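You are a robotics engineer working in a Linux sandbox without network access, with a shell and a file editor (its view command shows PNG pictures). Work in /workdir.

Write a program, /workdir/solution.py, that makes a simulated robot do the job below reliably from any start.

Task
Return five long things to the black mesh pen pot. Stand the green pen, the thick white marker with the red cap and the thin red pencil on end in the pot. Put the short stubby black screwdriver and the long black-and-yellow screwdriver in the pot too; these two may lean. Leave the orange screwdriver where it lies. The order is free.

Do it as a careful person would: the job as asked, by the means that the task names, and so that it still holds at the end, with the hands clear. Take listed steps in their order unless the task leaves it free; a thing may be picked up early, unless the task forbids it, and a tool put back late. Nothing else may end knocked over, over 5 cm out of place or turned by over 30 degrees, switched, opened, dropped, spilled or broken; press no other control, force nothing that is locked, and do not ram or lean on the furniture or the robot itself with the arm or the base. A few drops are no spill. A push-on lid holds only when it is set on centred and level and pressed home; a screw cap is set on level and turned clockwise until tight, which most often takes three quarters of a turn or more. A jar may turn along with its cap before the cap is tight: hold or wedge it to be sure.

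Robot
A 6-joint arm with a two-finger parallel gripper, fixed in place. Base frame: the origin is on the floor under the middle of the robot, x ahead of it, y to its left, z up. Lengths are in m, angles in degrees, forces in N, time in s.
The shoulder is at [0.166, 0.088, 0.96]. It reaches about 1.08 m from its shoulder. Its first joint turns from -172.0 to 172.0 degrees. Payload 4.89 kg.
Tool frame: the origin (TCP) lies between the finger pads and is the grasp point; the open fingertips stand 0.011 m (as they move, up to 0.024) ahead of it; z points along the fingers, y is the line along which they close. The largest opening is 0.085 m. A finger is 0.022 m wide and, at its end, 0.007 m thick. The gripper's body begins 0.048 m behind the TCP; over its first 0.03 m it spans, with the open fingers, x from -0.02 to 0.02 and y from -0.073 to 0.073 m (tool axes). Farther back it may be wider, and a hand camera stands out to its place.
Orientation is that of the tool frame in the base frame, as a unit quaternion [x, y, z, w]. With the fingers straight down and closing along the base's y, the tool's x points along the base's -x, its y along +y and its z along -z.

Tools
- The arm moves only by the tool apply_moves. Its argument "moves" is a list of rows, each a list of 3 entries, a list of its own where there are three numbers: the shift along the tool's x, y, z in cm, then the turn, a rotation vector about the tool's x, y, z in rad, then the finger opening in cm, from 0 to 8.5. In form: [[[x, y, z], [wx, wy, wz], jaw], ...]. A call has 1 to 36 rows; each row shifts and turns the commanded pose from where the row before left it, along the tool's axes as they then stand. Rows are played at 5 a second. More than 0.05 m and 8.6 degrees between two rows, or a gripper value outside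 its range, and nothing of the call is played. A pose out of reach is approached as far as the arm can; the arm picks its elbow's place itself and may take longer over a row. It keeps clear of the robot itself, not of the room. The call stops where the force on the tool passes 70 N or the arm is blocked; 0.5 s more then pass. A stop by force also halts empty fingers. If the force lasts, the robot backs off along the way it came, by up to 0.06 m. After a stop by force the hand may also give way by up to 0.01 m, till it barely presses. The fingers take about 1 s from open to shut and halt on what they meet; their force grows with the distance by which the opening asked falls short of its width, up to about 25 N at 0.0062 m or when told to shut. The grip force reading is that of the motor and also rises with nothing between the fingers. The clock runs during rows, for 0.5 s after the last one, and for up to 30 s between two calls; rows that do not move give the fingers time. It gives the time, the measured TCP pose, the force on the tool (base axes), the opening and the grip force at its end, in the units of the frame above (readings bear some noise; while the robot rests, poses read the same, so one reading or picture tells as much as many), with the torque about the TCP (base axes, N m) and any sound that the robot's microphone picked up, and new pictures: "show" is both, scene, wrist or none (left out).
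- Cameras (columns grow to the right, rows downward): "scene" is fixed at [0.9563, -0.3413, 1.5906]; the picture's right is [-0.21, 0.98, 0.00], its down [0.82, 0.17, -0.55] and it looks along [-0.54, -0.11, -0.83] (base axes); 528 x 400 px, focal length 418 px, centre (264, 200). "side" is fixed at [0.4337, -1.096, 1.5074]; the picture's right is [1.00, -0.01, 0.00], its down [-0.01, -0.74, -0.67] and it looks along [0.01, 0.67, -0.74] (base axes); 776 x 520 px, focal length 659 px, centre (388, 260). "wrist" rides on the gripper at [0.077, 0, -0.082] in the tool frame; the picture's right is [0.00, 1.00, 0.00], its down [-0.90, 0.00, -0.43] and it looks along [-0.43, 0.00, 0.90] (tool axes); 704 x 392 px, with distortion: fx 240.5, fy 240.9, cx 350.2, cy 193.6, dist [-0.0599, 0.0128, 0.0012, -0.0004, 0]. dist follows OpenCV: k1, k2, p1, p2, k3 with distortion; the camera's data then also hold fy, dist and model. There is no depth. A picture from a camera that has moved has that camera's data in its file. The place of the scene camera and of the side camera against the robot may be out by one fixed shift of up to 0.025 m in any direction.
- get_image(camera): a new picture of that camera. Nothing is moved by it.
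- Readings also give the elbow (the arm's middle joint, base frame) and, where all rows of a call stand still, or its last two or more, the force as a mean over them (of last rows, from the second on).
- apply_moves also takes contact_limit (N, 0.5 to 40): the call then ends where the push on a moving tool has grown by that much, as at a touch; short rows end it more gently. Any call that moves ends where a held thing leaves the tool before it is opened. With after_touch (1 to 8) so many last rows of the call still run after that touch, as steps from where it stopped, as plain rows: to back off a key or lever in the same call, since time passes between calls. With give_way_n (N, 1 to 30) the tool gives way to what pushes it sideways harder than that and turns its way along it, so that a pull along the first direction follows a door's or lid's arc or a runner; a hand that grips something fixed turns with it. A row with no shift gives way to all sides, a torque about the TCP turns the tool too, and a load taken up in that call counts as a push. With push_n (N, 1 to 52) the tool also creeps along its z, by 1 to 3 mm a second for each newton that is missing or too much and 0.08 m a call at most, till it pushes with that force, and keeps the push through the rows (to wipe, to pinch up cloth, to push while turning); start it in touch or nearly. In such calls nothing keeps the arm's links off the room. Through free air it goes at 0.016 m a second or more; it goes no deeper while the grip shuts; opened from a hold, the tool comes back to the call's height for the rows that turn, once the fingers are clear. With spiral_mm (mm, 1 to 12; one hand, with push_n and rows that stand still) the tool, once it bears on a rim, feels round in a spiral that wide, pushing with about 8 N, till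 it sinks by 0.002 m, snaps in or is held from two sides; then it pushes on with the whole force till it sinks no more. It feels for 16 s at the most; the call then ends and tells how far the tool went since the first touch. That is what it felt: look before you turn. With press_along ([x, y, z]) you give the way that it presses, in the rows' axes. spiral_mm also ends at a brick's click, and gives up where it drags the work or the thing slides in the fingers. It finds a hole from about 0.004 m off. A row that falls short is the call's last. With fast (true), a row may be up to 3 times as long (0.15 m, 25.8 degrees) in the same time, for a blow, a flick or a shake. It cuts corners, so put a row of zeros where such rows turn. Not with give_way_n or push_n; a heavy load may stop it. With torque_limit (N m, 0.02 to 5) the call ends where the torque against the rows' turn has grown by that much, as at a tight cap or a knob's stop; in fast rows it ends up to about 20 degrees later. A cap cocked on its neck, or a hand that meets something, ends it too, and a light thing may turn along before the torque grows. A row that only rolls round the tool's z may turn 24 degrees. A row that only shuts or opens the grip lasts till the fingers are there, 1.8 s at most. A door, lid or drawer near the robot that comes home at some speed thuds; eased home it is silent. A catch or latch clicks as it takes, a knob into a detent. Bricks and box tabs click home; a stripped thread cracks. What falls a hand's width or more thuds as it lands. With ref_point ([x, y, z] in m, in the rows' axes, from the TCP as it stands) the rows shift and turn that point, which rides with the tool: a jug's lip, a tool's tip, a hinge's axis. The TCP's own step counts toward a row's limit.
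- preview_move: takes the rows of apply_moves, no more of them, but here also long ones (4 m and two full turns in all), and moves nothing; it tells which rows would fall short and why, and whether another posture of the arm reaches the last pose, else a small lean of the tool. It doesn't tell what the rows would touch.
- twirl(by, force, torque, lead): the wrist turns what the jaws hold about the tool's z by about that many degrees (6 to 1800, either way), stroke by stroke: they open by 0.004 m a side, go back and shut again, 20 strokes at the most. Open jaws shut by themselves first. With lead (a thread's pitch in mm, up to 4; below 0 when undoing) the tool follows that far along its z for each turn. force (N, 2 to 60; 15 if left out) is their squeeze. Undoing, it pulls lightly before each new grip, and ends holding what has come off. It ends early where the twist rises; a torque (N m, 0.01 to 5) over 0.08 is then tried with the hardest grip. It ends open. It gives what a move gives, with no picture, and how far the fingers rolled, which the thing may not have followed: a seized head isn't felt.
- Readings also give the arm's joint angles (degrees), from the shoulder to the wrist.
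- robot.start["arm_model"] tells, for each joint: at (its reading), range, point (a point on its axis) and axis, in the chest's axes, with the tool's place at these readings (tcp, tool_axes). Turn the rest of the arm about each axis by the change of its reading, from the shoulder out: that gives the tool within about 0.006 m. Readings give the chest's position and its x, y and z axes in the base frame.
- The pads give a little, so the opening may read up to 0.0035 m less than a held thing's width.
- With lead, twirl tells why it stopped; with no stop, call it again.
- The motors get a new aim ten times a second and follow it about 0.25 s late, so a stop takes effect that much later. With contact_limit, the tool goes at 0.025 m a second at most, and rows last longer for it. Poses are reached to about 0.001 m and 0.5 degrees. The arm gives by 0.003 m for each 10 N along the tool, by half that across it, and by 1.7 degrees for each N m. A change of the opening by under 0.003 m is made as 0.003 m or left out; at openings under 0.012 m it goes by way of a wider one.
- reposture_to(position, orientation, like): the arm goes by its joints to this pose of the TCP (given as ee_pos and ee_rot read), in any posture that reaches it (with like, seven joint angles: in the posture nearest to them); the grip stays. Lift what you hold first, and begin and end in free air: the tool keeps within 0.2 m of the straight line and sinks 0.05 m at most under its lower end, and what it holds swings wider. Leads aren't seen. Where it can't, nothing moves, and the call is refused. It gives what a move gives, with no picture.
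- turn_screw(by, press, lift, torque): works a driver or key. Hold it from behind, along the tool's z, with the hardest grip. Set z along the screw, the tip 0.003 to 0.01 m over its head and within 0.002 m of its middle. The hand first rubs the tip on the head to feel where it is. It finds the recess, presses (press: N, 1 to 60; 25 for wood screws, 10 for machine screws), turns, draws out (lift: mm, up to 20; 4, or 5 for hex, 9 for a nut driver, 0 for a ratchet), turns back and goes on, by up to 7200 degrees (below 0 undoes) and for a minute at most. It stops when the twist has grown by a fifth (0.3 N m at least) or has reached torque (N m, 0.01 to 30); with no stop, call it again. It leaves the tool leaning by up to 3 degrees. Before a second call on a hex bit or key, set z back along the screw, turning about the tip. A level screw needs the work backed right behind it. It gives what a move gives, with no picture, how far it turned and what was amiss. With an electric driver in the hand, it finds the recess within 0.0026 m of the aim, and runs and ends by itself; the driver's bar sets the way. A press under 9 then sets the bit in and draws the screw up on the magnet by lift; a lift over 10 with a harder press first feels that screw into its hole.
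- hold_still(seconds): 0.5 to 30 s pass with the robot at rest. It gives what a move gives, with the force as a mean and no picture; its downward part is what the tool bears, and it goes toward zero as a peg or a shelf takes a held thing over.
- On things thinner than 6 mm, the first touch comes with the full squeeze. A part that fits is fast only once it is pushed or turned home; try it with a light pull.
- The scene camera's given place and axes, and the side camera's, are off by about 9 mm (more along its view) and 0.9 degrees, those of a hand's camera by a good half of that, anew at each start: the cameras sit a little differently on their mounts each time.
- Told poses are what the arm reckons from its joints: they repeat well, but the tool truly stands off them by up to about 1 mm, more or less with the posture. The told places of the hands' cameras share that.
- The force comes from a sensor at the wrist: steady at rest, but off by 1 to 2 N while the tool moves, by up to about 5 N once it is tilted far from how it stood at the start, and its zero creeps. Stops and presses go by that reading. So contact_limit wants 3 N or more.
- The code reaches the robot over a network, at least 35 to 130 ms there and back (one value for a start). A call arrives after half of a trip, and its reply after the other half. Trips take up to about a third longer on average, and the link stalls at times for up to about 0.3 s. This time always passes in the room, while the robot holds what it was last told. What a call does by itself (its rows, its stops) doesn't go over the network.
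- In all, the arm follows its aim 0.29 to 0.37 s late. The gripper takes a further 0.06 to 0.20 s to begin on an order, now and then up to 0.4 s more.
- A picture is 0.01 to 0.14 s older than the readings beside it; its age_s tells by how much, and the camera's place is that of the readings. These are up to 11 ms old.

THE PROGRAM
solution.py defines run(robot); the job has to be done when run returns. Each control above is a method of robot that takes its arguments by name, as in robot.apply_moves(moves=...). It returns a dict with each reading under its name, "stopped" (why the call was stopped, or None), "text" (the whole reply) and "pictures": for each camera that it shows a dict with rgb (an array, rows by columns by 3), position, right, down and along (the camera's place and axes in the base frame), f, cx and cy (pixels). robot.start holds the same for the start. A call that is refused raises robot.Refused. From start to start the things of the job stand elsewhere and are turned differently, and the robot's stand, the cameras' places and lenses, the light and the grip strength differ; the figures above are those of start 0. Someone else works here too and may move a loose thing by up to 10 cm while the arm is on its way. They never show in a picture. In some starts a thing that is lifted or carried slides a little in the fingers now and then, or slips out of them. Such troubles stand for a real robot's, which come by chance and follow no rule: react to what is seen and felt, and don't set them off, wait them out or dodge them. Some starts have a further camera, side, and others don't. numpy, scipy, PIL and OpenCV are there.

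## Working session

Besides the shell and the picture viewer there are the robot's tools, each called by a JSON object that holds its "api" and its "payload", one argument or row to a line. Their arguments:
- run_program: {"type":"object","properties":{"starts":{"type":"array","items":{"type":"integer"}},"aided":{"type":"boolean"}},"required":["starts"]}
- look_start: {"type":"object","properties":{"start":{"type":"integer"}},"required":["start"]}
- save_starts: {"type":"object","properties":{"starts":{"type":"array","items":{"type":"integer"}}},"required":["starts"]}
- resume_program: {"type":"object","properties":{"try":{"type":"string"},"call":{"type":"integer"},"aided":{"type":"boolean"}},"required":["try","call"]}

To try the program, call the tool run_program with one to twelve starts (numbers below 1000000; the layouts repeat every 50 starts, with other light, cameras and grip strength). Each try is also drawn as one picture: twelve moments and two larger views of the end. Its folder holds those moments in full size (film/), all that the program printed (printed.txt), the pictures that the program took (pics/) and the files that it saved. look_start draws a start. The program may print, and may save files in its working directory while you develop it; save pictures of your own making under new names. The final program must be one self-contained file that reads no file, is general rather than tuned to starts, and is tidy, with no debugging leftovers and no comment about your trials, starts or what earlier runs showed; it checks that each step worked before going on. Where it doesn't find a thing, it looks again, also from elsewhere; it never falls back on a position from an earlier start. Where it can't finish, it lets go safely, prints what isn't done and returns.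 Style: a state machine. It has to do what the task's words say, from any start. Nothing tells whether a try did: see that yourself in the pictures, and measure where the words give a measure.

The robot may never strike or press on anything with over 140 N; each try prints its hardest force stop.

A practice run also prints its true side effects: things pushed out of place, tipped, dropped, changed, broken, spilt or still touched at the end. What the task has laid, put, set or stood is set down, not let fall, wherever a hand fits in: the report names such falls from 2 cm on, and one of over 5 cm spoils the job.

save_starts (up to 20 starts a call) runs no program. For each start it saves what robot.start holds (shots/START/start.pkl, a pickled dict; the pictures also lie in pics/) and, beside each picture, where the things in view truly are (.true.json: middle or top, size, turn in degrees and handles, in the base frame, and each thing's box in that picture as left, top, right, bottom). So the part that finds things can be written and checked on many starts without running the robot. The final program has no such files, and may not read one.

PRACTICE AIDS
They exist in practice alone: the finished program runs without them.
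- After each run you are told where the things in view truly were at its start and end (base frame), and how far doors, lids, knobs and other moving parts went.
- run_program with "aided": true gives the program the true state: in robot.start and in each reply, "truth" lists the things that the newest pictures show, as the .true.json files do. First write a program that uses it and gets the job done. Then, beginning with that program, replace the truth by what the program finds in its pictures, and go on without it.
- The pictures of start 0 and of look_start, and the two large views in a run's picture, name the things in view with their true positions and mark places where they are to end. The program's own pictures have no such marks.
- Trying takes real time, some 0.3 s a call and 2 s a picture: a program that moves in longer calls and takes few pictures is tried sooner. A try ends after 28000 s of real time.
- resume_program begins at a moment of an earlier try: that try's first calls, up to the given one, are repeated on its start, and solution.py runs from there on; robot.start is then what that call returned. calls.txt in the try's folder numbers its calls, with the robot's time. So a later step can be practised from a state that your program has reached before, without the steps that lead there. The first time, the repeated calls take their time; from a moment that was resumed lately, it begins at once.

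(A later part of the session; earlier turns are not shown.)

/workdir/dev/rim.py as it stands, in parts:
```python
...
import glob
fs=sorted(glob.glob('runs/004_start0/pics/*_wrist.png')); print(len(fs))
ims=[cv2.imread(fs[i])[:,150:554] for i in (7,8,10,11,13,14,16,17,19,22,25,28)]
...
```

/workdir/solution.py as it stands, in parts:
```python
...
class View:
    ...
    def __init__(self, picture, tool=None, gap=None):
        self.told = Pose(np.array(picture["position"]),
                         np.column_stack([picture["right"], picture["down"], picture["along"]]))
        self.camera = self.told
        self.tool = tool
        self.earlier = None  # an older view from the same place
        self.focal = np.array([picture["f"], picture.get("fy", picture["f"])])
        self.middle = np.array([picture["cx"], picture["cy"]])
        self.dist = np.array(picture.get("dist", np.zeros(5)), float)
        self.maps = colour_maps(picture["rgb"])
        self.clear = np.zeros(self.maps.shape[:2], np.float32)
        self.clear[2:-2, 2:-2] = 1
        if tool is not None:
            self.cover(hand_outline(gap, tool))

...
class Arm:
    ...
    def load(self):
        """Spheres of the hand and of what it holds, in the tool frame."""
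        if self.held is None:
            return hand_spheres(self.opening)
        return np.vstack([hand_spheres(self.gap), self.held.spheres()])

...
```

```bash
cd /workdir && cat > dev/final_sheet.py <<'E'
import glob, json, cv2, numpy as np
pots={40:(0.354,-0.732),41:(0.62,0.539),42:(0.631,0.531),43:(0.32,-0.751),44:(0.479,-0.686),45:(0.295,-0.722),46:(0.4,-0.76),47:(0.447,-0.796),48:(0.423,-0.705),49:(0.657,0.302)}
tiles=[]
for s,p in pots.items():
    d=f'runs/039_start{s}'
    fs=sorted(glob.glob(d+'/pics/*_wrist.png'),key=lambda f:int(f.split('/')[-1].split('_')[0]))
    for f in (fs[-3],fs[-1]):
        j=json.load(open(f[:-4]+'.json')); im=cv2.imread(f)
        q=np.array([*p,0.85])-j['position']
        x=j['cx']+j['f']*(q@j['right'])/(q@j['along']); y=j['cy']+j['f']*(q@j['down'])/(q@j['along'])
        x=int(np.clip(x-80,0,im.shape[1]-160)); y=int(np.clip(y-100,0,im.shape[0]-180))
        t=cv2.resize(np.clip(im[y:y+180,x:x+160]*1.35,0,255).astype(np.uint8),None,fx=1.75,fy=1.75,interpolation=cv2.INTER_CUBIC)
        cv2.putText(t,str(s),(4,20),0,0.7,(0,255,255),2); tiles.append(t)
rows=[np.hstack(tiles[i:i+5]) for i in range(0,20,5)]
order=[tiles[0::2][:5],tiles[1::2][:5],tiles[0::2][5:],tiles[1::2][5:]]
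cv2.imwrite('/tmp/final_ends.png',np.vstack([np.hstack(r) for r in order]))
E
python3 dev/final_sheet.py; cmp solution.py runs/039_start40/solution.py && echo same; grep -h -o "thud[^;]*" runs/039_start4*/calls.txt | sort | uniq -c; head -3 runs/039_start47/calls.txt
```

```text
same
1 0.1 s get_image
2 0.2 s get_image
3 6.3 s apply_moves
```

View /tmp/final_ends.png

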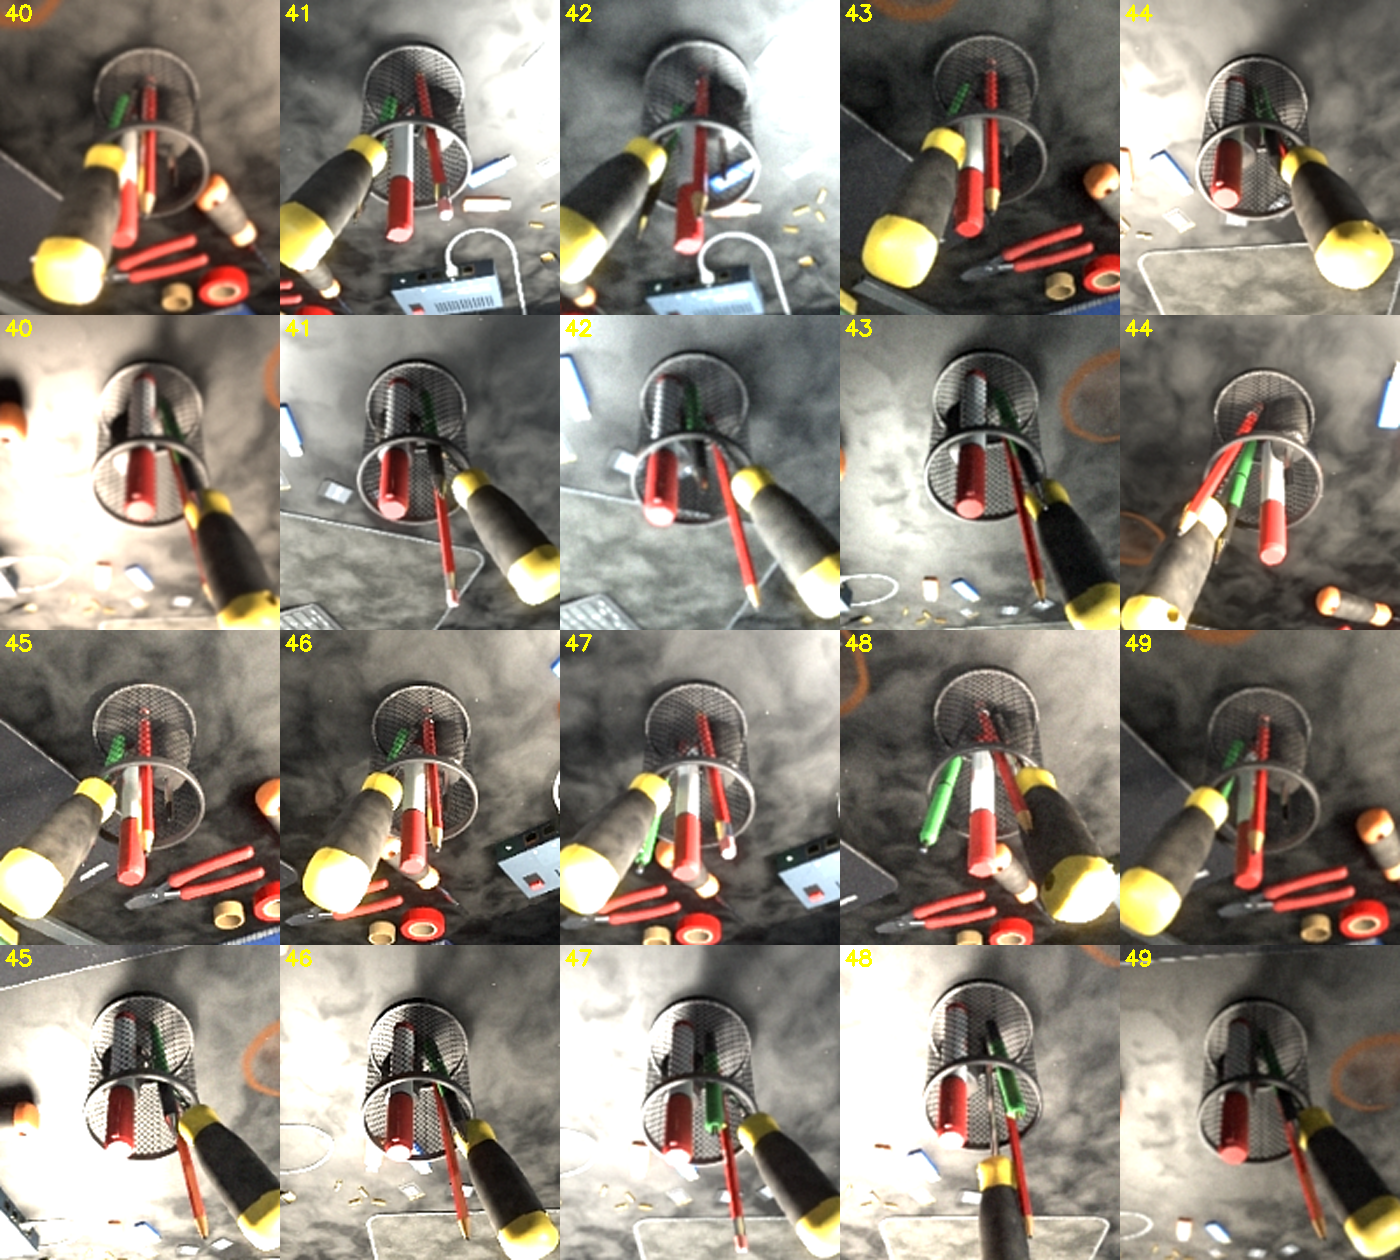

